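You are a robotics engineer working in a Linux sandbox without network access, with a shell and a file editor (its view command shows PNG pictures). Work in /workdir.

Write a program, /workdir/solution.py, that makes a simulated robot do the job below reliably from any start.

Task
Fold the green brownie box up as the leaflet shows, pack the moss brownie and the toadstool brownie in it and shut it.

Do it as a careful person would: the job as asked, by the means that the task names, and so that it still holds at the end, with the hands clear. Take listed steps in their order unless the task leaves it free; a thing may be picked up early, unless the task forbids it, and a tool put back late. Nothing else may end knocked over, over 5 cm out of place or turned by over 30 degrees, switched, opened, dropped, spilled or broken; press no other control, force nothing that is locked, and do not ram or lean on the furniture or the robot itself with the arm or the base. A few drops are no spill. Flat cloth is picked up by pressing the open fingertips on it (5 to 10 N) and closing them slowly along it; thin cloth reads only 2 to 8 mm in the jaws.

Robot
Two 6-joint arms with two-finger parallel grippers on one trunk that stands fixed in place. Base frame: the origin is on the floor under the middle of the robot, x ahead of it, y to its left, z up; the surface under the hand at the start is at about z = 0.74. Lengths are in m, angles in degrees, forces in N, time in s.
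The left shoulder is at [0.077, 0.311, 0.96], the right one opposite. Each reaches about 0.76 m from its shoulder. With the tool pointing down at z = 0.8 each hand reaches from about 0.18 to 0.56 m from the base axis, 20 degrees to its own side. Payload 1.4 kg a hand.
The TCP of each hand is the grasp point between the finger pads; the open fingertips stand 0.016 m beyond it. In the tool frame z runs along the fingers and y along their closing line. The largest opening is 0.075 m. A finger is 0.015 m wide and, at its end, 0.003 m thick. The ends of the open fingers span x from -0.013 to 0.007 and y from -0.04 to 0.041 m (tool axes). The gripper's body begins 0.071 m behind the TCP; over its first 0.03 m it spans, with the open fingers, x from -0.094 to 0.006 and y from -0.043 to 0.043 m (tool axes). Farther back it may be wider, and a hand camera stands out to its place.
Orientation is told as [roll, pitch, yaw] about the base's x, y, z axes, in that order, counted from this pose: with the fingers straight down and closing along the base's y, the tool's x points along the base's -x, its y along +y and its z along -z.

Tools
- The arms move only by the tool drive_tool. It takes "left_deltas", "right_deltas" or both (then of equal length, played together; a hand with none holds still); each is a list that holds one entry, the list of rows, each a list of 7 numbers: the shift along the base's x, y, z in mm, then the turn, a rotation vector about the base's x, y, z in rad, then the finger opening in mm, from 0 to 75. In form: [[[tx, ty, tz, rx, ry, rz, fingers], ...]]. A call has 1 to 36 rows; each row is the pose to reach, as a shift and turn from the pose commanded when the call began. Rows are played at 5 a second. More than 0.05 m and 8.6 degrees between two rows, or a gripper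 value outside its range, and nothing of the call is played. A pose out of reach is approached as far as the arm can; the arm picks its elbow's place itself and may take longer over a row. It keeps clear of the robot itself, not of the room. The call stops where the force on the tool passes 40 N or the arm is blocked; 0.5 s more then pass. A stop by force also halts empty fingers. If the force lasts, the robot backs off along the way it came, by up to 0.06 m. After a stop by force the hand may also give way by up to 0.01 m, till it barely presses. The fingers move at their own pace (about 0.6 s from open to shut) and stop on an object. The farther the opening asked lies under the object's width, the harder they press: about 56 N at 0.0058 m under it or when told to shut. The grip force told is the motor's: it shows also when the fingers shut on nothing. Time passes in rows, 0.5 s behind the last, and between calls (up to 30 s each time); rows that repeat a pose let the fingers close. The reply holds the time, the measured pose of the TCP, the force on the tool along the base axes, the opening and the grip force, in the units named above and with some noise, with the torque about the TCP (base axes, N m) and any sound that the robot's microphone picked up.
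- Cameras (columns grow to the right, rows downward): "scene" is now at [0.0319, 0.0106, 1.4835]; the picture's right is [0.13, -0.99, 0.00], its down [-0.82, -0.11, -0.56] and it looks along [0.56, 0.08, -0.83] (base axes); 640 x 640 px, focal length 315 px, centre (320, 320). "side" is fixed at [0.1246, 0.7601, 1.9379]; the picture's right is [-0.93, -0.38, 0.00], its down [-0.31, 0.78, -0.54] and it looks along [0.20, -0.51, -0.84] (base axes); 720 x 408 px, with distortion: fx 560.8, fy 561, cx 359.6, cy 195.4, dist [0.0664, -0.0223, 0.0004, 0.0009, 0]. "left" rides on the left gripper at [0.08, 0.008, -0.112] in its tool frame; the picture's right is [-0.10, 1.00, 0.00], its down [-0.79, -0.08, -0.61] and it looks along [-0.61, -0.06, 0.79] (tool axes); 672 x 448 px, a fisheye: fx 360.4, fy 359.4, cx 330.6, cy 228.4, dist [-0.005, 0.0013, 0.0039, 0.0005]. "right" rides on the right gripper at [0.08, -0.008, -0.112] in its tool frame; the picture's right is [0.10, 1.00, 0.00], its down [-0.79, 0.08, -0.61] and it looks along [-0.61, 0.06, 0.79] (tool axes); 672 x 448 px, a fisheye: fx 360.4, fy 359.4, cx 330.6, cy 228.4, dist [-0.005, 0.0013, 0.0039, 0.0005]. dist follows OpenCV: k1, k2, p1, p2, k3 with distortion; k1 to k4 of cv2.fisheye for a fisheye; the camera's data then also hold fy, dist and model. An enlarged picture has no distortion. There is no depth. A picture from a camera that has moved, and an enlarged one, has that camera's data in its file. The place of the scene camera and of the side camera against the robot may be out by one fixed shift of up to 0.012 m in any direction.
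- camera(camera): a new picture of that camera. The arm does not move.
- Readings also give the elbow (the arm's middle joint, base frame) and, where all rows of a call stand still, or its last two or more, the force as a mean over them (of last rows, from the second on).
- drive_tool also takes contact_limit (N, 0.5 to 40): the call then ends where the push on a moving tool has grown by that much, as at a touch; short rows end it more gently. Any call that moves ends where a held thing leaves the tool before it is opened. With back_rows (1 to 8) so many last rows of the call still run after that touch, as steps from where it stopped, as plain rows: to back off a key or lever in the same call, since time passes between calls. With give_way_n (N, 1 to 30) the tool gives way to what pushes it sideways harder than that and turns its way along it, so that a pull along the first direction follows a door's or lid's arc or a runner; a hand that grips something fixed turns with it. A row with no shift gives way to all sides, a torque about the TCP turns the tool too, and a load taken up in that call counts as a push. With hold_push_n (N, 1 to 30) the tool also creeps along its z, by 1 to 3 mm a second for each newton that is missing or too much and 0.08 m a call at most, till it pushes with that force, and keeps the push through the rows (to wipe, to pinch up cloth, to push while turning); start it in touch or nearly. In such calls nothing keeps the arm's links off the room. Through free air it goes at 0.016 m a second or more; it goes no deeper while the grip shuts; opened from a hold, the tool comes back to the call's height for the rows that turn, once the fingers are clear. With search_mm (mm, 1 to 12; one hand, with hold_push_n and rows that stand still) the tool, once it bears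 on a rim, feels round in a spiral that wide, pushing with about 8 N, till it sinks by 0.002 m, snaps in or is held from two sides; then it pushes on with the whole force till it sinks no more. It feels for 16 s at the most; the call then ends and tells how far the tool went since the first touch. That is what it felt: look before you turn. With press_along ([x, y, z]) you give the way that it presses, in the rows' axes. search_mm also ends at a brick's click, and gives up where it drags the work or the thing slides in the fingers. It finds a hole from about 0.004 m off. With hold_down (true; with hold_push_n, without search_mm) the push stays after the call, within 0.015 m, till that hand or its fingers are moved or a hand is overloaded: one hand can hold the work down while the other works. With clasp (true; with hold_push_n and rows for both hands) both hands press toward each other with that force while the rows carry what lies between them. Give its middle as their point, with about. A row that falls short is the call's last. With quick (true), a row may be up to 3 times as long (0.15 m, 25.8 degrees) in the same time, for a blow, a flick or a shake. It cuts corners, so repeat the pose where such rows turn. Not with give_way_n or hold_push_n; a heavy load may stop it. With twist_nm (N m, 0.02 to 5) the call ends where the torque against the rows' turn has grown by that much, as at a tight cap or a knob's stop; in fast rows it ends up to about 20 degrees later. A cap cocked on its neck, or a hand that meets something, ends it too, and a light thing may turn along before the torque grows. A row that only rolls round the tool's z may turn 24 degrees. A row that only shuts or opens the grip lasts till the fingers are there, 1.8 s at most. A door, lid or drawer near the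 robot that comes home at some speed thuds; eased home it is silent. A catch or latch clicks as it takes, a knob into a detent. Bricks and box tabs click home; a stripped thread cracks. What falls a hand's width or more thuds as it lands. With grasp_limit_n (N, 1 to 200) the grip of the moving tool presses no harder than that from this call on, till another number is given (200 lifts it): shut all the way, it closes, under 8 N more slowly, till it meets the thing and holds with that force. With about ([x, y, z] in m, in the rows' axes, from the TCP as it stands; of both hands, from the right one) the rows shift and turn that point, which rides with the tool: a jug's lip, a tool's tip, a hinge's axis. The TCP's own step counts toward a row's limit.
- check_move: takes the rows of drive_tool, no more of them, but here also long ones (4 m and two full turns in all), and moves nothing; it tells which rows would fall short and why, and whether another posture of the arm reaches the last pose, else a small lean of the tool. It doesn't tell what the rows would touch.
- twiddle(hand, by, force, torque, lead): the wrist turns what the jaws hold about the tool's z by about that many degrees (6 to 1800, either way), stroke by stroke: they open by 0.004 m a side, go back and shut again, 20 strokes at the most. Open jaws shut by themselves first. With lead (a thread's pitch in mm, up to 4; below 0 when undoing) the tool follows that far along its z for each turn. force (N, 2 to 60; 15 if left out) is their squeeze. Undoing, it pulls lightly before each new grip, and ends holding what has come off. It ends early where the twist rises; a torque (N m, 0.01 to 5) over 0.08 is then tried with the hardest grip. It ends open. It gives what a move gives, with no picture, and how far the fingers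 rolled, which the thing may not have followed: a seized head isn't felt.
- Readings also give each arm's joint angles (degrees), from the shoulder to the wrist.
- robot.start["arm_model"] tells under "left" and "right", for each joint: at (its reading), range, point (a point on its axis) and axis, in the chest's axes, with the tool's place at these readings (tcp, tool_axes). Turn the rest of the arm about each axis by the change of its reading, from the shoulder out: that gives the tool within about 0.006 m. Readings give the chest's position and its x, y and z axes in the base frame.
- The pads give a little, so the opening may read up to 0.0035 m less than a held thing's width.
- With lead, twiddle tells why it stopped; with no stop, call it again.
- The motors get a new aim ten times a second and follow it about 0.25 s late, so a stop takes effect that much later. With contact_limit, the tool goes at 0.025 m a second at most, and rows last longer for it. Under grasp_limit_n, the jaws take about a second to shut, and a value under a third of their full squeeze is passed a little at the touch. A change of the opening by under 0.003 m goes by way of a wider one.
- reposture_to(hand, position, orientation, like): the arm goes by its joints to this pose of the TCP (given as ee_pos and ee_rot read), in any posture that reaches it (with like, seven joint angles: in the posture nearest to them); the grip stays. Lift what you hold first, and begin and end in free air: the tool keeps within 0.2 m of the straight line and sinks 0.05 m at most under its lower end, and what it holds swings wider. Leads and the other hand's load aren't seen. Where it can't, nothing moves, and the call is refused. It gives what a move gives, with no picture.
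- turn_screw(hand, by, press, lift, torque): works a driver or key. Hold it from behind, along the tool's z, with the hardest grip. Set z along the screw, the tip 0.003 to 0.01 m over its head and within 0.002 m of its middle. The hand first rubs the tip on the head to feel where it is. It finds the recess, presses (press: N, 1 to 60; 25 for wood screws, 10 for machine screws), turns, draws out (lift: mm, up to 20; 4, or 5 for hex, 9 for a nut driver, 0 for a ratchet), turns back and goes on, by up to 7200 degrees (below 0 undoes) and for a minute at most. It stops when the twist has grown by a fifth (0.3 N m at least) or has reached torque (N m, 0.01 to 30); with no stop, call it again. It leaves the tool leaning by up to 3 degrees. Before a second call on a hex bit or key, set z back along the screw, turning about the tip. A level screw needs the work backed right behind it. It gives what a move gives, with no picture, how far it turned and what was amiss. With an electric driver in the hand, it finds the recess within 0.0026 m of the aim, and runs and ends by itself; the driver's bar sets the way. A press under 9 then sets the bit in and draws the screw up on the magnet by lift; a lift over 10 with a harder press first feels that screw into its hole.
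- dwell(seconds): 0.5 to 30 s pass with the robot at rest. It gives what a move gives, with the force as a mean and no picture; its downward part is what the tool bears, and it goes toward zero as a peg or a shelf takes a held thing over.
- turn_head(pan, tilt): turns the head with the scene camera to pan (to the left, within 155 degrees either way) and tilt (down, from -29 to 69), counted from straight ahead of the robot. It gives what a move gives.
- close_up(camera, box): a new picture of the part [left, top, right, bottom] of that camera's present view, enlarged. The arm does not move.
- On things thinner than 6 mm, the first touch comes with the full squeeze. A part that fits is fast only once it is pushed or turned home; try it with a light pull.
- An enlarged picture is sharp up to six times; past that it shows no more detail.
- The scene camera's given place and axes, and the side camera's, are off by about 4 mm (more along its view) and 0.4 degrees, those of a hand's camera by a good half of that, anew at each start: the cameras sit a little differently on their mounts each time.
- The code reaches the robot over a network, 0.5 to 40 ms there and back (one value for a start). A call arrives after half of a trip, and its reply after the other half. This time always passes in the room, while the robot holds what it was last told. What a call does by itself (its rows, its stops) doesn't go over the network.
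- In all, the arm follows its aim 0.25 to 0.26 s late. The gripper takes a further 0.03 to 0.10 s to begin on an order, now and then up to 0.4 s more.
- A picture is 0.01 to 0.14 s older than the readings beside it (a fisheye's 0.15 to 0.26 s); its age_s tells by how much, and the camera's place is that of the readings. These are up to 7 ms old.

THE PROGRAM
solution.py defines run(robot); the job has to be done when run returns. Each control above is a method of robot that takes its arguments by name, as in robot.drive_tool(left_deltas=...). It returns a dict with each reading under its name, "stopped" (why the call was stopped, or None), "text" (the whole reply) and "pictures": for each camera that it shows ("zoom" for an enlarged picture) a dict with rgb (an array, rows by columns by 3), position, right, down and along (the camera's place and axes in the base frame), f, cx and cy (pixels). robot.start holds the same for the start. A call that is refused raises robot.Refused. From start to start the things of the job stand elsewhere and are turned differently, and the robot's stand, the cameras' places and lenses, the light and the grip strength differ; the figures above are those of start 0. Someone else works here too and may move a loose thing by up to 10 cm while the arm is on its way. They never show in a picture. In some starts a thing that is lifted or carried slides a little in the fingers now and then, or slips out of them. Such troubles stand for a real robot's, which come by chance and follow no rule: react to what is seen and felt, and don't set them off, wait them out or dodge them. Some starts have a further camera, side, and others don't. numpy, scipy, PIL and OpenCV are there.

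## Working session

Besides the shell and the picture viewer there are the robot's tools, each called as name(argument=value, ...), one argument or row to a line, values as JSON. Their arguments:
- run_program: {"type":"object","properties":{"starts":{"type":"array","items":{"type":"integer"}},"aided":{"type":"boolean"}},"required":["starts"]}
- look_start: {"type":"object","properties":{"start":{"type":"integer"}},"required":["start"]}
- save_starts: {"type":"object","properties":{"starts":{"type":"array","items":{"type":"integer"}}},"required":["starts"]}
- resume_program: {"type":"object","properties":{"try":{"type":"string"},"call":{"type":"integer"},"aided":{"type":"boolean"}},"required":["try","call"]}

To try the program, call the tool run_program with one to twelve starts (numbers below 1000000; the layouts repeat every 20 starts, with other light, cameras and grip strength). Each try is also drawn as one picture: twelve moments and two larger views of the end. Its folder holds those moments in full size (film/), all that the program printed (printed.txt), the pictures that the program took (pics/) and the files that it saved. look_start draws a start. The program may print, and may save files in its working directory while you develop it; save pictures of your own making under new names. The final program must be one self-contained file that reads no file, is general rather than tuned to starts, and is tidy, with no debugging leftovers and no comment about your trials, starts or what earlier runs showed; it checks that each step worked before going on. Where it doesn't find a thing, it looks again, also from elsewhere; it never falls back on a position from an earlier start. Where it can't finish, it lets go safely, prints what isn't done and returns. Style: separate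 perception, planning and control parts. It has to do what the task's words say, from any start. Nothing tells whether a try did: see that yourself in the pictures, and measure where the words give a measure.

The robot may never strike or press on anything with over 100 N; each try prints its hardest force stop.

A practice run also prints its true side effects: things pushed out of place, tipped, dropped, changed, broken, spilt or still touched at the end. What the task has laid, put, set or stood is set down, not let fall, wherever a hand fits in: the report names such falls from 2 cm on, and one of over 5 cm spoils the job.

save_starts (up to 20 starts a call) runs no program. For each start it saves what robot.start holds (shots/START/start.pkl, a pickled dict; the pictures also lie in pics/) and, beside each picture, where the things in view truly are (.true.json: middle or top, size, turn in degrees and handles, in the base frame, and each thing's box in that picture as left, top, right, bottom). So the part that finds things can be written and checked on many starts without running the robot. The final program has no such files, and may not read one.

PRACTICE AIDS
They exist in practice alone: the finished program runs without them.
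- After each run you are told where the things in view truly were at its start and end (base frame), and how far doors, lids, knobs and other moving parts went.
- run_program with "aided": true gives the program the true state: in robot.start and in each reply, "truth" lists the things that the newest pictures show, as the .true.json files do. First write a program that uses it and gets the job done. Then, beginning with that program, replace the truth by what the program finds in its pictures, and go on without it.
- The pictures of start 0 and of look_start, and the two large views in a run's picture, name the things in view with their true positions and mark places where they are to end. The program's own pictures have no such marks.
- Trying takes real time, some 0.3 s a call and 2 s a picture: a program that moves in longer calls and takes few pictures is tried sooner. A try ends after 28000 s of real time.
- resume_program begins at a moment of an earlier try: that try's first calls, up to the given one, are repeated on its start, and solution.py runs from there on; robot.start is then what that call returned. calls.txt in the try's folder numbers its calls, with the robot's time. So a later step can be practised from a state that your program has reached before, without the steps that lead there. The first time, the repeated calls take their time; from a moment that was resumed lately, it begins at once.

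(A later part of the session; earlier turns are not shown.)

```bash
cd /workdir; wc dev/src/*.py
```

```text
  245  1370  9628 dev/src/a_geometry.py
  390  2557 21575 dev/src/b_perception.py
  223  1394  9415 dev/src/c_planning.py
  154   915  7988 dev/src/d_control.py
  500  2389 25396 dev/src/e_job.py
 1512  8625 74002 total
```

```bash
cd /workdir; cat dev/src/a_geometry.py dev/src/b_perception.py
```

```text
"""Folds the green brownie box, packs the two brownies in it and shuts it.

Lengths are in millimetres and angles in degrees; a pose is a 4 x 4 matrix in the robot's base frame. The card's own
frame lies under the middle of its base, with y toward the front wall and x toward the side that is far from the robot.
The parts: geometry, the models of arm and card, perception, planning, control, and the job itself.
"""
import re
from contextlib import suppress
from functools import partial

import cv2
import numpy as np
from scipy.ndimage import gaussian_filter1d
from scipy.spatial import ConvexHull
from scipy.spatial.transform import Rotation


class Stumble(Exception):
    """A move or a step didn't come out as it should."""


# ====================================================== geometry ======================================================

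X, Y, Z = np.eye(3)


def turn(axis, degrees):
    x, y, z = np.asarray(axis, float) / np.linalg.norm(axis)
    K = np.array([[0, -z, y], [z, 0, -x], [-y, x, 0]])
    return np.eye(3) + np.sin(np.radians(degrees)) * K + (1 - np.cos(np.radians(degrees))) * K @ K


def rotvec(R):
    return Rotation.from_matrix(R).as_rotvec()


def unit(degrees):
    return np.array([np.cos(np.radians(degrees)), np.sin(np.radians(degrees))])


def pose(R=np.eye(3), p=(0, 0, 0)):
    T = np.eye(4)
    T[:3, :3], T[:3, 3] = R, p
    return T


def shift(x, y, z):
    return pose(p=(x, y, z))


def twist(change, point=np.zeros(3)):
    """A shift (the first three numbers) and a turn about the point (the last three)."""
    R = Rotation.from_rotvec(change[3:], degrees=True).as_matrix()
    return pose(R, change[:3] + point - R @ point)


def about(point, axis, degrees):
    R = turn(axis, degrees)
    return pose(R, np.asarray(point, float) - R @ np.asarray(point, float))


def inv(T):
    return pose(T[:3, :3].T, -T[:3, :3].T @ T[:3, 3])


def apply(T, points):
    return np.asarray(points, float) @ T[:3, :3].T + T[:3, 3]


def blend(A, B, s):
    w = rotvec(B[:3, :3] @ A[:3, :3].T)
    return pose(Rotation.from_rotvec(w * s).as_matrix() @ A[:3, :3], A[:3, 3] + (B[:3, 3] - A[:3, 3]) * s)


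def apart(A, B):
    return np.linalg.norm(A[:3, 3] - B[:3, 3]), np.degrees(np.linalg.norm(rotvec(B[:3, :3] @ A[:3, :3].T)))


def bearing(vector):
    return np.degrees(np.arctan2(vector[1], vector[0]))


def block(xs, ys, zs):
    return np.array([(x, y, z) for x in xs for y in ys for z in zs], float)


def rod(a, b, radius):
    a, b = np.asarray(a, float), np.asarray(b, float)
    ring = radius * unit(np.arange(0, 360, 45)).T @ np.linalg.svd((b - a)[None])[2][1:]
    return np.vstack([a + (b - a) * s + ring for s in np.linspace(0, 1, 4)])


# ================================================== model of the arms =================================================

HANDS = ("left", "right")
OTHER = {"left": "right", "right": "left"}
TOOL_DOWN = np.diag([-1.0, 1.0, -1.0])
TIP = np.array([0.0, 0.0, 16.0])
SHOULDER = {"left": np.array([60.0, 300.0, 960.0]), "right": np.array([60.0, -300.0, 960.0])}
UPPER_ARM, FOREARM, FOREARM_BEND, WRIST_LINK = 264.0, 252.2, np.arctan2(60, 245), 74.0
WRIST_IN_TOOL = np.array([-44.0, 0.0, -166.3])
FINGER = [(16, -6, 3), (-6, -24, 8), (-28, -50, 14), (-55, -94, 20), (-71, -94, 20)]  # z, back edge's x, thickness
PLATFORM = block((20, 90, 168), (-380, 0, 380), (800, 893))


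def inverse_kinematics(hand, T):
    across, along = T[:3, 0], T[:3, 2]
    wrist = apply(T, WRIST_IN_TOOL) - SHOULDER[hand]
    yaw = np.arctan2(wrist[1], wrist[0])
    out, side = np.array([np.cos(yaw), np.sin(yaw), 0]), np.array([-np.sin(yaw), np.cos(yaw), 0])
    pitch = np.arctan2(-along @ out, -along[2])
    r, z = wrist @ out - 20 + WRIST_LINK * np.sin(pitch), wrist[2] + WRIST_LINK * np.cos(pitch)
    span = np.hypot(r, z)
    cosine = (UPPER_ARM ** 2 + span ** 2 - FOREARM ** 2) / (2 * UPPER_ARM * span)
    lift = np.arctan2(r, z) - np.arccos(np.clip(cosine, -1, 1))
    fore = np.arctan2(UPPER_ARM * np.cos(lift) - z, r - UPPER_ARM * np.sin(lift)) + FOREARM_BEND
    rest = np.sin(pitch) * Z - np.cos(pitch) * out
    roll = np.arctan2(np.cross(rest, across) @ -along, rest @ across)
    return np.degrees([yaw, lift, fore - lift + np.pi / 2, pitch - fore + np.pi / 2,
                       np.arcsin(np.clip(along @ side, -1, 1)), roll])


def arm_chain(hand, q):
    """The TCP's pose, a point on each joint's axis, and these axes."""
    yaw, lift, elbow, bend = np.radians(q[:4])
    out, side = np.array([np.cos(yaw), np.sin(yaw), 0]), np.array([-np.sin(yaw), np.cos(yaw), 0])
    fore = lift + elbow - np.pi / 2
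    pitch = fore + bend - np.pi / 2
    S = SHOULDER[hand] + 20 * out
    E = S + UPPER_ARM * (np.sin(lift) * out + np.cos(lift) * Z)
    J = E + FOREARM * (np.cos(fore - FOREARM_BEND) * out - np.sin(fore - FOREARM_BEND) * Z)
    link, normal = -np.sin(pitch) * out - np.cos(pitch) * Z, np.cos(pitch) * out - np.sin(pitch) * Z
    W = J + WRIST_LINK * link
    along = turn(normal, q[4]) @ link
    across = turn(-along, q[5]) @ -normal
    R = np.column_stack([across, np.cross(along, across), along])
    return (pose(R, W - R @ WRIST_IN_TOOL), np.array([SHOULDER[hand], S, E, J, W, W]),
            np.array([Z, side, side, side, normal, -along]))


def tool_pose(hand, q):
    return arm_chain(hand, q)[0]


def joint_margin(hand, T):
    """Degrees that the joints have to spare at this pose; below zero where it is out of reach."""
    q = inverse_kinematics(hand, T)
    return min(q[1] + 88, 118 - q[1], q[2] - 20, 175 - q[2], 88 - abs(q[3]), 88 - abs(q[4]), 118 - abs(q[5]))


def joint_torques(hand, q, force, point):
    _, pivots, axes = arm_chain(hand, q)
    return np.cross(axes, point - pivots) @ force / 1000


def leaned_within_reach(hand, T):
    """T, leaned about the fingertips as far as the wrist and the elbow need."""
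    for _ in range(30):
        q = inverse_kinematics(hand, T)
        if q[3] < 83 and q[2] > 26:
            break
        T = about(apply(T, TIP), [*unit(q[0] - 90), 0], 2) @ T
    return T


def arm_solids(hand, T, gap):
    """Convex pieces of an arm whose TCP is at T; the nine of the fingers and the gripper's body come first."""
    pieces = [np.vstack([block((6, back), (s * gap / 2, s * (gap / 2 + thick)), (z,))
                         for z, back, thick in FINGER[k:k + 2]]) for k in range(4) for s in (1, -1)]
    pieces += [block((-94, -44, 6), (-48, 0, 48), (-101, -71)), rod((-44, 0, -101), (-44, 0, -200), 38),
               block((-14, 112), (-22, 22), (-140, -105))]
    joints = arm_chain(hand, inverse_kinematics(hand, T))[1]
    return [apply(T, piece) for piece in pieces] + [rod(joints[k], joints[k + 1], 45) for k in (1, 2, 3)]


# ============================================ model of the card and brownies ==========================================

TABLE, CARD, BOARD = 740.0, 3.0, 8.0
BROWNIE = np.array([50.0, 85.0, 20.0])
HALF, WALL = 71.5, 63.2


def mirrored(half):
    return half + [(-x, y) for x, y in reversed(half)]


def cut_pattern():
    """Panel name -> (parent, direction from its crease outward, the crease's offset, outline), lying flat."""
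    front, back = (0, 1), (0, -1)
    panels = {"base": (None, None, None, mirrored([(HALF, -HALF), (HALF, HALF)])),
              "front wall": ("base", front, HALF, mirrored([(73, HALF), (73, 134.7)])),
              "wall top": ("front wall", front, 134.7, mirrored([(69, 134.7), (69, 141.3)])),
              "inner wall": ("wall top", front, 141.3,
                             mirrored([(69, 141.3), (66, 202), (56, 202), (54, 205), (24, 205), (22, 202)])),
              "back wall": ("base", back, HALF, mirrored([(HALF, -134.7), (HALF, -HALF)])),
              "lid": ("back wall", back, 134.7, mirrored([(67.5, -266.5), (67.5, -134.7)])),
              "flap": ("lid", back, 266.5, mirrored([(50, -320), (62, -266.5)]))}
    side = [(HALF, -68.3), (134.6, -68.3), (134.6, 68.3), (HALF, 68.3)]
    ear = [(74.5, 68.3), (132.5, 68.3), (132.5, 108), (122.5, 128), (74.5, 128)]
    wing = [(67, -259), (121.5, -237.5), (121.5, -200.5), (110, -178), (100, -162), (88.5, -150), (77.5, -142.5),
            (67, -140)]
    for name, s in (("near", -1), ("far", 1)):
        panels[name + " side"] = ("base", (s, 0), HALF, [(s * x, y) for x, y in side][::s])
        panels[name + " wing"] = ("lid", (s, 0), 67.0, [(s * x, y) for x, y in wing][::s])
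        for end, t in (("front", 1), ("back", -1)):
            panels[f"{name} {end} ear"] = (name + " side", (0, t), 68.3, [(s * x, t * y) for x, y in ear][::s * t])
    return panels


PANELS = cut_pattern()
CREASES = list(PANELS)[1:]


def ears_of(side):
    return [name for name in CREASES if PANELS[name][0] == side]


def panel_poses(base, angles):
    """Where each panel's flat pattern has got to; a crease's angle is 0 when flat and 90 when folded up."""
    poses = {"base": base}
    for name in CREASES:
        parent, (x, y), offset, _ = PANELS[name]
        poses[name] = poses[parent] @ about((x * offset, y * offset, CARD / 2), (y, -x, 0), angles.get(name, 0.0))
    return poses


def panel_outlines(base, angles):
    return [apply(T, np.insert(PANELS[name][3], 2, CARD, axis=1)) for name, T in panel_poses(base, angles).items()]


def on_table(x, y, yaw):
    return pose(turn(Z, yaw), (x, y, TABLE))


def flattened(T):
    return on_table(T[0, 3], T[1, 3], bearing(T[:3, 0]))


def lasting_fold(bend):
    """The angle that a crease springs back to after it was held for a while at this bend."""
    return 0.65 * max(0.0, bend - 12.3)


def in_tray(base, T):
    return np.abs(apply(inv(base), T[:3, 3])[:2]).max() < HALF


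# ===================================================== perception =====================================================

def sample(image, pixels):
    grid = np.float32(np.clip(pixels, -9, 9999)).reshape(len(pixels), -1, 2)
    return cv2.remap(image, grid, None, cv2.INTER_LINEAR).reshape(pixels.shape[:-1] + image.shape[2:])


class View:
    """A picture with its camera's model, its hues, and the part of it that the robot doesn't hide."""

    def __init__(self, camera, picture, tools, gaps, tint=None):
        self.camera, self.picture, self.tool = camera, picture, tools.get(camera)
        self.frame = pose(np.column_stack([picture[k] for k in ("right", "down", "along")]),
                          1000 * np.asarray(picture["position"]))
        rgb = cv2.GaussianBlur(picture["rgb"].astype(np.float32), (0, 0), 0.8) + 3
        hues = np.log(rgb[..., 1:2] / rgb[..., ::2])  # green over red, green over blue
        self.tint = self._tint(hues) if tint is None else tint
        self.hues = hues - self.tint
        self.green = np.clip(self.hues[..., 0] / 0.2, 0, 1)
        self.clear = np.zeros(self.green.shape, np.uint8)
        self.clear[3:-3, 3:-3] = 1
        for hand in HANDS:
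            solids = arm_solids(hand, tools[hand], gaps[hand])
            self._hide(*((solids[:9], 3) if hand == camera else (solids, 12)))
        if camera == "scene":
            self._hide([PLATFORM], 10)

    def pixels(self, points):
        """Where points given in the camera's frame show."""
        p, depth = self.picture, points[..., 2:]
        if p.get("model") == "fisheye":
            radius = np.linalg.norm(points[..., :2], axis=-1, keepdims=True) + 1e-9
            angle = np.arctan2(radius, depth)
            depth = radius / (angle * np.polyval([*p["dist"][::-1], 1], np.minimum(angle, 1.4) ** 2))
        return points[..., :2] / np.maximum(depth, 1e-3) * [p["f"], p.get("fy", p["f"])] + [p["cx"], p["cy"]]

    def _tint(self, hues):
        """The colour cast, read off the robot's own grey parts."""
        across = np.linspace(-1, 1, 25)
        if self.tool is None:
            points = block(100 + 35 * across, 150 * across, (893,))
        else:
            points = apply(self.tool, block(-15 + 15 * across, 35 * across, (-71,)))
        return np.median(sample(hues, self.pixels(apply(inv(self.frame), points))), axis=0)

    def _hide(self, solids, margin):
        for solid in solids:
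            points = apply(inv(self.frame), solid)
            points = points[points[:, 2] > 15]
            if len(points) > 2:
                grown = self.pixels(points[:, None] + margin * block((-1, 1), (-1, 1), (0,))).reshape(-1, 2)
                cv2.fillConvexPoly(self.clear, cv2.convexHull(np.int32(np.clip(grown, -5000, 5000))), 0)


def best_match(view, frame, likeness, centre, reach, step, shapes):
    """Slides shapes over a level plane, by up to `reach` from the centre, to where the picture is most like them.

    frame is the camera's pose, likeness runs from 0 to 1 over the picture, and shapes maps a yaw to polygons round
    the origin. Gives the share of the best shape that is borne out, and its pose."""
    size = int(max(np.abs(p).max() for polygons in shapes.values() for p in polygons) / step) + 6
    offsets = step * np.arange(-int(reach / step) - size, int(reach / step) + size + 1)
    grid = centre + np.dstack([*np.meshgrid(offsets, offsets), np.zeros((len(offsets),) * 2)])
    evidence = sample(np.float32((2 * likeness - 1) * view.clear), view.pixels(apply(inv(frame), grid)))
    best = (-np.inf, None)
    for yaw, polygons in shapes.items():
        fine = np.zeros((8 * size + 4,) * 2, np.uint8)
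        for polygon in polygons:
            cv2.fillPoly(fine, [np.int32(64 * (polygon / step + size) + 24)], 1, shift=4)
        inside, grown = (cv2.resize(np.float32(m), None, fx=0.25, fy=0.25, interpolation=cv2.INTER_AREA)
                         for m in (fine, cv2.distanceTransform(1 - fine, cv2.DIST_L2, 5) < 14))
        scores = cv2.matchTemplate(evidence, 2 * inside - grown, cv2.TM_CCORR) / grown.sum()
        _, score, _, (column, row) = cv2.minMaxLoc(scores)
        if score > best[0]:
            best = (score, pose(turn(Z, yaw), grid[row + size, column + size]))
    return best


def match_card(view, frame, base, angles, reach, yaws):
    """Searches the table round the base's pose for the card's silhouette."""
    eye, shapes = frame[:3, 3], {}
    for yaw in bearing(base[:3, 0]) + np.asarray(yaws):
        outlines = panel_outlines(on_table(*base[:2, 3], yaw), angles)
        shapes[yaw] = [(eye + (p - eye) * (eye[2] - TABLE) / (eye[2] - p[:, 2:]))[:, :2] - base[:2, 3] for p in outlines]
    likeness = view.green * (view.hues[..., 1] < 0.55)
    return best_match(view, frame, likeness, flattened(base)[:3, 3], reach, 5, shapes)


def match_brownie(view, frame, name, top, reach, step, yaws):
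    """Searches round the point `top` for a brownie's icing; the pose's x runs along its short side."""
    over_red, over_blue = np.moveaxis(view.hues, 2, 0)
    if name == "moss brownie":
        likeness = np.clip((over_blue - 0.28) / 0.2, 0, 1) * np.clip(1 - np.abs(over_red - 0.13) / 0.2, 0, 0.5) * 2
    else:
        dots = int(view.picture["f"] * 9 / np.linalg.norm(frame[:3, 3] - top)) | 1
        likeness = cv2.morphologyEx(np.clip((-over_red - 0.35) / 0.25, 0, 1) * (over_blue < 0.3), cv2.MORPH_CLOSE,
< truncated lines 343-360 >
... - a)
            count = int(length / 4.5)
            edges += [(k, *(a + (b - a) * (i + 0.5) / count), z, *(b - a) / length, 0)
                      for i in range(count) for z in (0, CARD)]
    edges = np.array(edges)
    return planes, green, edges[:, 0].astype(int), edges[:, 1:4], edges[:, 4:]


PLANES, GREEN_PLANES, EDGE_PANEL, EDGE_POINTS, EDGE_TANGENTS = card_solids()


def cast(frames, rays):
    """For rays from the origin: how far along each the card is met, and whether it is green there."""
    normals = PLANES[..., :3] @ frames[:, :3, :3].transpose(0, 2, 1)
    heights = PLANES[..., 3] - (normals @ frames[:, :3, 3:])[..., 0]
    rates = np.float32(normals) @ np.float32(rays.T)
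    rates[rates == 0] = 1e-9
    crossings = -np.float32(heights)[..., None] / rates
    entries = np.where(rates < 0, crossings, np.float32(-np.inf))
    depth = entries.max(1)
    depth[(depth < 0) | (depth > np.where(rates > 0, crossings, np.float32(np.inf)).min(1))] = np.inf
    panel, ray = depth.argmin(0), np.arange(len(rays))
    depth = depth[panel, ray]
    return depth, GREEN_PLANES[panel, entries[panel, :, ray].argmax(1)] & np.isfinite(depth)


def green_borders(view, frames):
    """Points of the card's edges where the picture should pass from green to something else.

    frames are the panels' poses in the camera's frame. Gives panel numbers, points, pixels and outward normals."""
    R = frames[EDGE_PANEL, :3, :3]
    points = (R @ EDGE_POINTS[..., None])[..., 0] + frames[EDGE_PANEL, :3, 3]
    tangents = (R @ EDGE_TANGENTS[..., None])[..., 0]
    pixels = view.pixels(points)
    along = view.pixels(points + tangents) - pixels
    stretch, distance = np.linalg.norm(along, axis=1), np.linalg.norm(points, axis=1)
    keep = (points[:, 2] > 10) & (sample(view.clear, pixels) > 0) & (stretch * distance > 0.15 * view.picture["f"])
    panel, points, pixels, distance = EDGE_PANEL[keep], points[keep], pixels[keep], distance[keep]
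    aside = np.cross(tangents[keep], points)
    aside *= (1.3 * distance / view.picture["f"] / np.linalg.norm(aside, axis=1))[:, None]
    depth, green = (np.split(a, 3) for a in cast(frames, np.vstack([points, points + aside, points - aside])))
    normals = (along[keep] / stretch[keep, None])[:, ::-1] * [1, -1]
    normals *= np.where((((view.pixels(points + aside) - pixels) * normals).sum(1) > 0) == green[2], 1, -1)[:, None]
    keep = (green[1] != green[2]) & (depth[0] > 1 - 2 / distance)
    return panel[keep], points[keep], pixels[keep], normals[keep]


class CardFit:
    """Fits the card to the green borders of one picture, from a first guess of the unknowns x.

    place(x) gives the panels' poses in the camera's frame; the unknowns are scaled to be standard normal."""
    SHARE = 6.0     # so many neighbouring edge points count as one measurement
    CLUTTER = 0.15  # strength of a border that is as likely chance as not
    INSET = 0.7     # pixels by which the border shows inside the card

    def __init__(self, view, place, guess):
        self.view, self.place, self.x = view, place, np.array(guess, float)
        self.slope = np.float32(np.dstack(np.gradient(view.green)[::-1]) * view.clear[..., None])
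        self.covariance, self.found, self.score = np.eye(len(guess)), np.zeros(0, bool), -np.inf
        for scatter, tries, widths in ((1.0, 50, (10, 5, 2.5)), (0.35, 20, (5, 2.5, 1.5)), (0, 1, (2.5, 1.5))):
            self._improve(scatter, tries, widths)

    def _improve(self, scatter, tries, widths):
        frames = self.place(self.x)
        panel, points, pixels, normals = green_borders(self.view, frames)
        if len(panel) < 10:
            self.found, self.score = np.zeros(0, bool), -np.inf
            return
        J = np.zeros((len(panel), len(self.x)))
        for k, nudge in enumerate(0.01 * np.eye(len(self.x))):
            change = (self.place(self.x + nudge) @ np.linalg.inv(frames))[panel]
            moved = (change[:, :3, :3] @ points[..., None])[..., 0] + change[:, :3, 3]
            J[:, k] = ((self.view.pixels(moved) - pixels) * normals).sum(1) / 0.01
        reach = int(min(110, 12 + 2.5 * scatter * np.percentile(np.linalg.norm(J, axis=1), 90)))
        offsets = np.arange(-reach, reach + 1) - self.INSET
        slope = sample(self.slope, pixels[:, None] + offsets[:, None] * normals[:, None])
        drop = np.maximum(0, -(slope * normals[:, None]).sum(2))
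        drop *= (drop / (np.linalg.norm(slope, axis=2) + 1e-6)) ** 6
        steps = np.random.default_rng(0).normal(size=(tries, len(self.x)))
        steps *= scatter * np.sqrt(np.linspace(0, 1.5, tries))[:, None]
        rows = np.arange(len(J))
        for width in widths:
            mass = gaussian_filter1d(drop, width, mode="constant") * width * np.sqrt(2 * np.pi)
            pull = width ** 2 * np.gradient(np.log(mass + 1e-4), axis=1)
            for _ in range(5):
                moved = steps @ J.T
                index = np.clip(np.rint(moved), -reach, reach).astype(int)
                support = np.minimum(mass[rows, index + reach], 1) * (np.abs(moved) < reach)
                weights = support / (support + self.CLUTTER) / (self.SHARE * width ** 2)
                normal = (J.T * weights[:, None]) @ J + np.eye(len(self.x))
                target = (weights * (index + pull[rows, index + reach])) @ J - self.x
                steps = np.linalg.solve(normal, target[..., None])[..., 0]
        scores = np.log((support + self.CLUTTER) / (3 * self.CLUTTER)).sum(1) / self.SHARE
        scores -= ((self.x + steps) ** 2).sum(1) / 2
        best = scores.argmax()
        self.x, self.covariance = self.x + steps[best], np.linalg.inv(normal[best])
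        self.found, self.score = support[best] > 0.3, scores[best]

    def convincing(self):
        return self.found.sum() >= 25 and self.found.mean() > 0.55 and self.score > 0


class Belief:
    """The card's place and crease angles and the errors of the arms and cameras, in one Kalman filter."""
    PARTS = {"left": np.arange(12), "right": np.arange(12, 24), "scene": np.arange(24, 30), "slack": np.arange(30, 36),
             "card": np.arange(36, 42), "creases": np.arange(42, 42 + len(CREASES))}
    ARM = [0.8, 1.2, 1.5, 2.2, 1.5, 2.2, 2, 2, 2.5, 0.3, 0.3, 0.3]  # six joints, then the camera's mount
    DRIFT = np.array([0.05, 0.07, 0.12, 0.12, 0.06, 0.06])          # of the joints' errors, from picture to picture
    SLACK = np.array([0.6, 0.6, 0.6, 0.15, 0.15, 0.15])             # what else moves a camera in a single picture

    def __init__(self):
        spreads = [*self.ARM, *self.ARM, 7, 7, 8, 0.4, 0.4, 0.4, *np.zeros(12), *np.full(len(CREASES), 0.3)]
        self.x, self.P, self.base = np.zeros(len(spreads)), np.diag(np.square(spreads)), None

    @property
    def angles(self):
        return dict(zip(CREASES, self.x[self.PARTS["creases"]]))

    def joint_errors(self, hand):
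        return self.x[self.PARTS[hand][:6]]

    def put(self, base, slide, swing, lean=0.3):
        """The card is now at this pose, give or take so many millimetres, degrees of yaw and degrees of tilt."""
        self.base = base
        self._reset(self.PARTS["card"], 0, [slide, slide, 1.3 * lean, lean, lean, swing])

    def stir(self, slide, swing, lean=0.3):
        """The card lies on the table and may have slid."""
        self.base, card = flattened(self.base), self.PARTS["card"]
        self._reset(card[2:5], 0, [1.3 * lean, lean, lean])
        self.P[card, card] += np.square([slide, slide, 0, 0, 0, swing])

    def expect(self, angles, spread):
        self._reset(self.PARTS["creases"][[CREASES.index(name) for name in angles]], list(angles.values()), spread)

    def loosen(self, names, spread):
        index = self.PARTS["creases"][[CREASES.index(name) for name in names]]
        self.P[index, index] += spread ** 2

    def _reset(self, index, mean, spread):
        self.P[index, :] = self.P[:, index] = 0
        self.P[index, index], self.x[index] = np.square(spread), mean

    def camera(self, view, x=None):
        """Where the view's camera truly is."""
        x = self.x if x is None else x
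        errors, slack = x[self.PARTS[view.camera]], x[self.PARTS["slack"]]
        if view.tool is None:
            return twist(errors + slack * [1, 1, 1, 0, 0, 0], view.frame[:3, 3]) @ view.frame
        tool = tool_pose(view.camera, inverse_kinematics(view.camera, view.tool) + errors[:6])
        return twist(slack, tool[:3, 3]) @ tool @ inv(view.tool) @ view.frame @ twist(errors[6:])

    def absorb(self, view, loaded=False):
        """Learns from a picture if the card can be fitted to it; gives the fit."""
        card, creases = self.PARTS["card"], self.PARTS["creases"]
        self._reset(self.PARTS["slack"], 0, self.SLACK * (4 if loaded else 1))
        if view.tool is not None:
            joints = self.PARTS[view.camera][:6]
            self.P[joints, joints] += self.DRIFT ** 2

        def seen(x):
            return inv(self.camera(view, x)) @ self.base @ twist(x[card])

        def place(u):
            change = L @ u
            angles = dict(zip(CREASES, self.x[creases] + change[6:]))
            return np.array(list(panel_poses(expected @ twist(change[:6]), angles).values()))

        expected, A = seen(self.x), np.zeros((6 + len(creases), len(self.x)))
        A[6:, creases] = np.eye(len(creases))
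        for k in (*self.PARTS[view.camera], *self.PARTS["slack"], *card):
            D = inv(expected) @ seen(self.x + 0.01 * np.eye(len(self.x))[k])
            A[:6, k] = np.r_[D[:3, 3], np.degrees(rotvec(D[:3, :3]))] / 0.01
        L = np.linalg.cholesky(A @ self.P @ A.T + 1e-4 * np.eye(len(A)))
        guesses = np.random.default_rng(1).normal(size=(2, len(A)))
        fit = max((CardFit(view, place, guess) for guess in (0 * guesses[0], *guesses, *-guesses)),
                  key=lambda candidate: candidate.score)
        if fit.convincing():
            gain = np.linalg.solve(L, A @ self.P).T
            self.x += gain @ fit.x
            self.P -= gain @ (np.eye(len(A)) - fit.covariance) @ gain.T
            self.base = self.base @ twist(self.x[card])
            self.x[card] = self.x[self.PARTS["slack"]] = 0
        return fit


class Eyes:
    """Takes pictures and keeps the belief up to date with them."""
    HEAD = dict(pan=-3, tilt=62)
    TABLE_MIDDLE = on_table(430, -50, 0)

    def __init__(self, arms, belief):
        self.arms, self.belief, self.overview = arms, belief, None

    def _view(self, camera, picture, tint=None):
        return View(camera, picture, {h: self.arms.read(h) for h in HANDS}, {h: self.arms.gap(h) for h in HANDS}, tint)

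    def view(self, camera):
        return self._view(camera, self.arms.call("camera", camera=camera)["pictures"][camera])

    def face(self, pan=0):
        """Turns the head, so far from its usual place, and takes the whole scene."""
        self.arms.call("turn_head", pan=self.HEAD["pan"] + pan, tilt=self.HEAD["tilt"])
        self.arms.wait(0.5)
        self.overview = self.view("scene")
        return self.overview

    def close_up(self, points, margin=22):
        pixels = self.overview.pixels(apply(inv(self.overview.frame), points))
        size = np.array(self.overview.green.shape[::-1])
        half = min(max(60, np.ptp(pixels, axis=0).max() / 2 + margin), size.min() / 2)
        middle = np.clip((pixels.min(0) + pixels.max(0)) / 2, half, size - half)
        box = [int(edge) for edge in (*middle - half, *middle + half)]
        reply = self.arms.call("close_up", camera="scene", box=box)
        return self._view("scene", reply["pictures"]["zoom"], self.overview.tint)

    def look(self, *cameras):
        """Measures the card with these cameras; if it isn't where it should be, searches for it."""
        self.arms.wait(0.5)  # a picture is older than the readings beside it
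        views = [self.close_up(np.vstack(panel_outlines(self.belief.base, self.belief.angles))) if camera == "scene"
                 else self.view(camera) for camera in cameras]
        if self._absorb(views):
            return
        if self.belief.base[2, 2] > 0.99 and self._search(self.view("scene"), self.belief.base, 140, range(-40, 41, 4)):
            self._absorb(views)
        else:
            raise Stumble("the card isn't where it should be")

    def _absorb(self, views):
        fits = [self.belief.absorb(view, view.tool is not None and self.arms.loaded(view.camera)) for view in views]
        return any(fit.convincing() for fit in fits)

    def _search(self, view, near, reach, yaws):
        share, base = match_card(view, self.belief.camera(view), near, self.belief.angles, reach, yaws)
        if share < 0.2:
            return False
        self.belief.put(base, 10, 4)
        return self._absorb([self.close_up(np.vstack(panel_outlines(base, self.belief.angles)))])

    def find_card(self):
        """Searches the whole table, with the hands out of the way."""
        for pan in (0, -25, 25):
            if self._search(self.face(pan), self.TABLE_MIDDLE, 350, range(-180, 180, 4)):
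                return self.face() if pan else None
        raise Stumble("the card isn't to be seen")

    def find_brownie(self, name):
        """Searches the whole table; gives the pose of the middle of the brownie's underside."""
        top = self.TABLE_MIDDLE[:3, 3] + [0, 120, BOARD + BROWNIE[2]]
        for pan in (0, 30, -25):
            view = self.face(pan)
            share, found = match_brownie(view, self.belief.camera(view), name, top, 400, 4, range(0, 180, 10))
            found = self.measure_brownie(self.close_up(found[None, :3, 3]), name, found) if share > 0.25 else None
            if found is not None:
                break
        if pan:
            self.face()
        if found is None:
            raise Stumble(f"the {name} isn't to be seen")
        return found

    def measure_brownie(self, view, name, near, reach=40):
        """The brownie's pose from a close picture, or None; it lies on the board, in the tray or on the table."""
        frame, yaw = self.belief.camera(view), bearing(near[:3, 0])
        share, found = match_brownie(view, frame, name, [*near[:2, 3], TABLE + BOARD + BROWNIE[2]], reach, 2,
                                     yaw + np.arange(-30, 31, 5))
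        around = apply(found, block((-37, 37), range(-30, 31, 5), (-BROWNIE[2],)))
        pixels = view.pixels(apply(inv(frame), around))
        over_red, over_blue = sample(view.hues, pixels)[sample(view.clear, pixels) > 0].T
        if share < 0.3 or not len(over_red):
            return None
        grey = np.mean((np.abs(over_red) < 0.08) & (np.abs(over_blue) < 0.12))
        ground = TABLE + (CARD if in_tray(self.belief.base, found) else BOARD if grey > 0.3 else 0)
        _, found = match_brownie(view, frame, name, [*found[:2, 3], ground + BROWNIE[2]], 14, 1,
                                 bearing(found[:3, 0]) + np.arange(-4, 4.1))
        return shift(0, 0, -BROWNIE[2]) @ found
```

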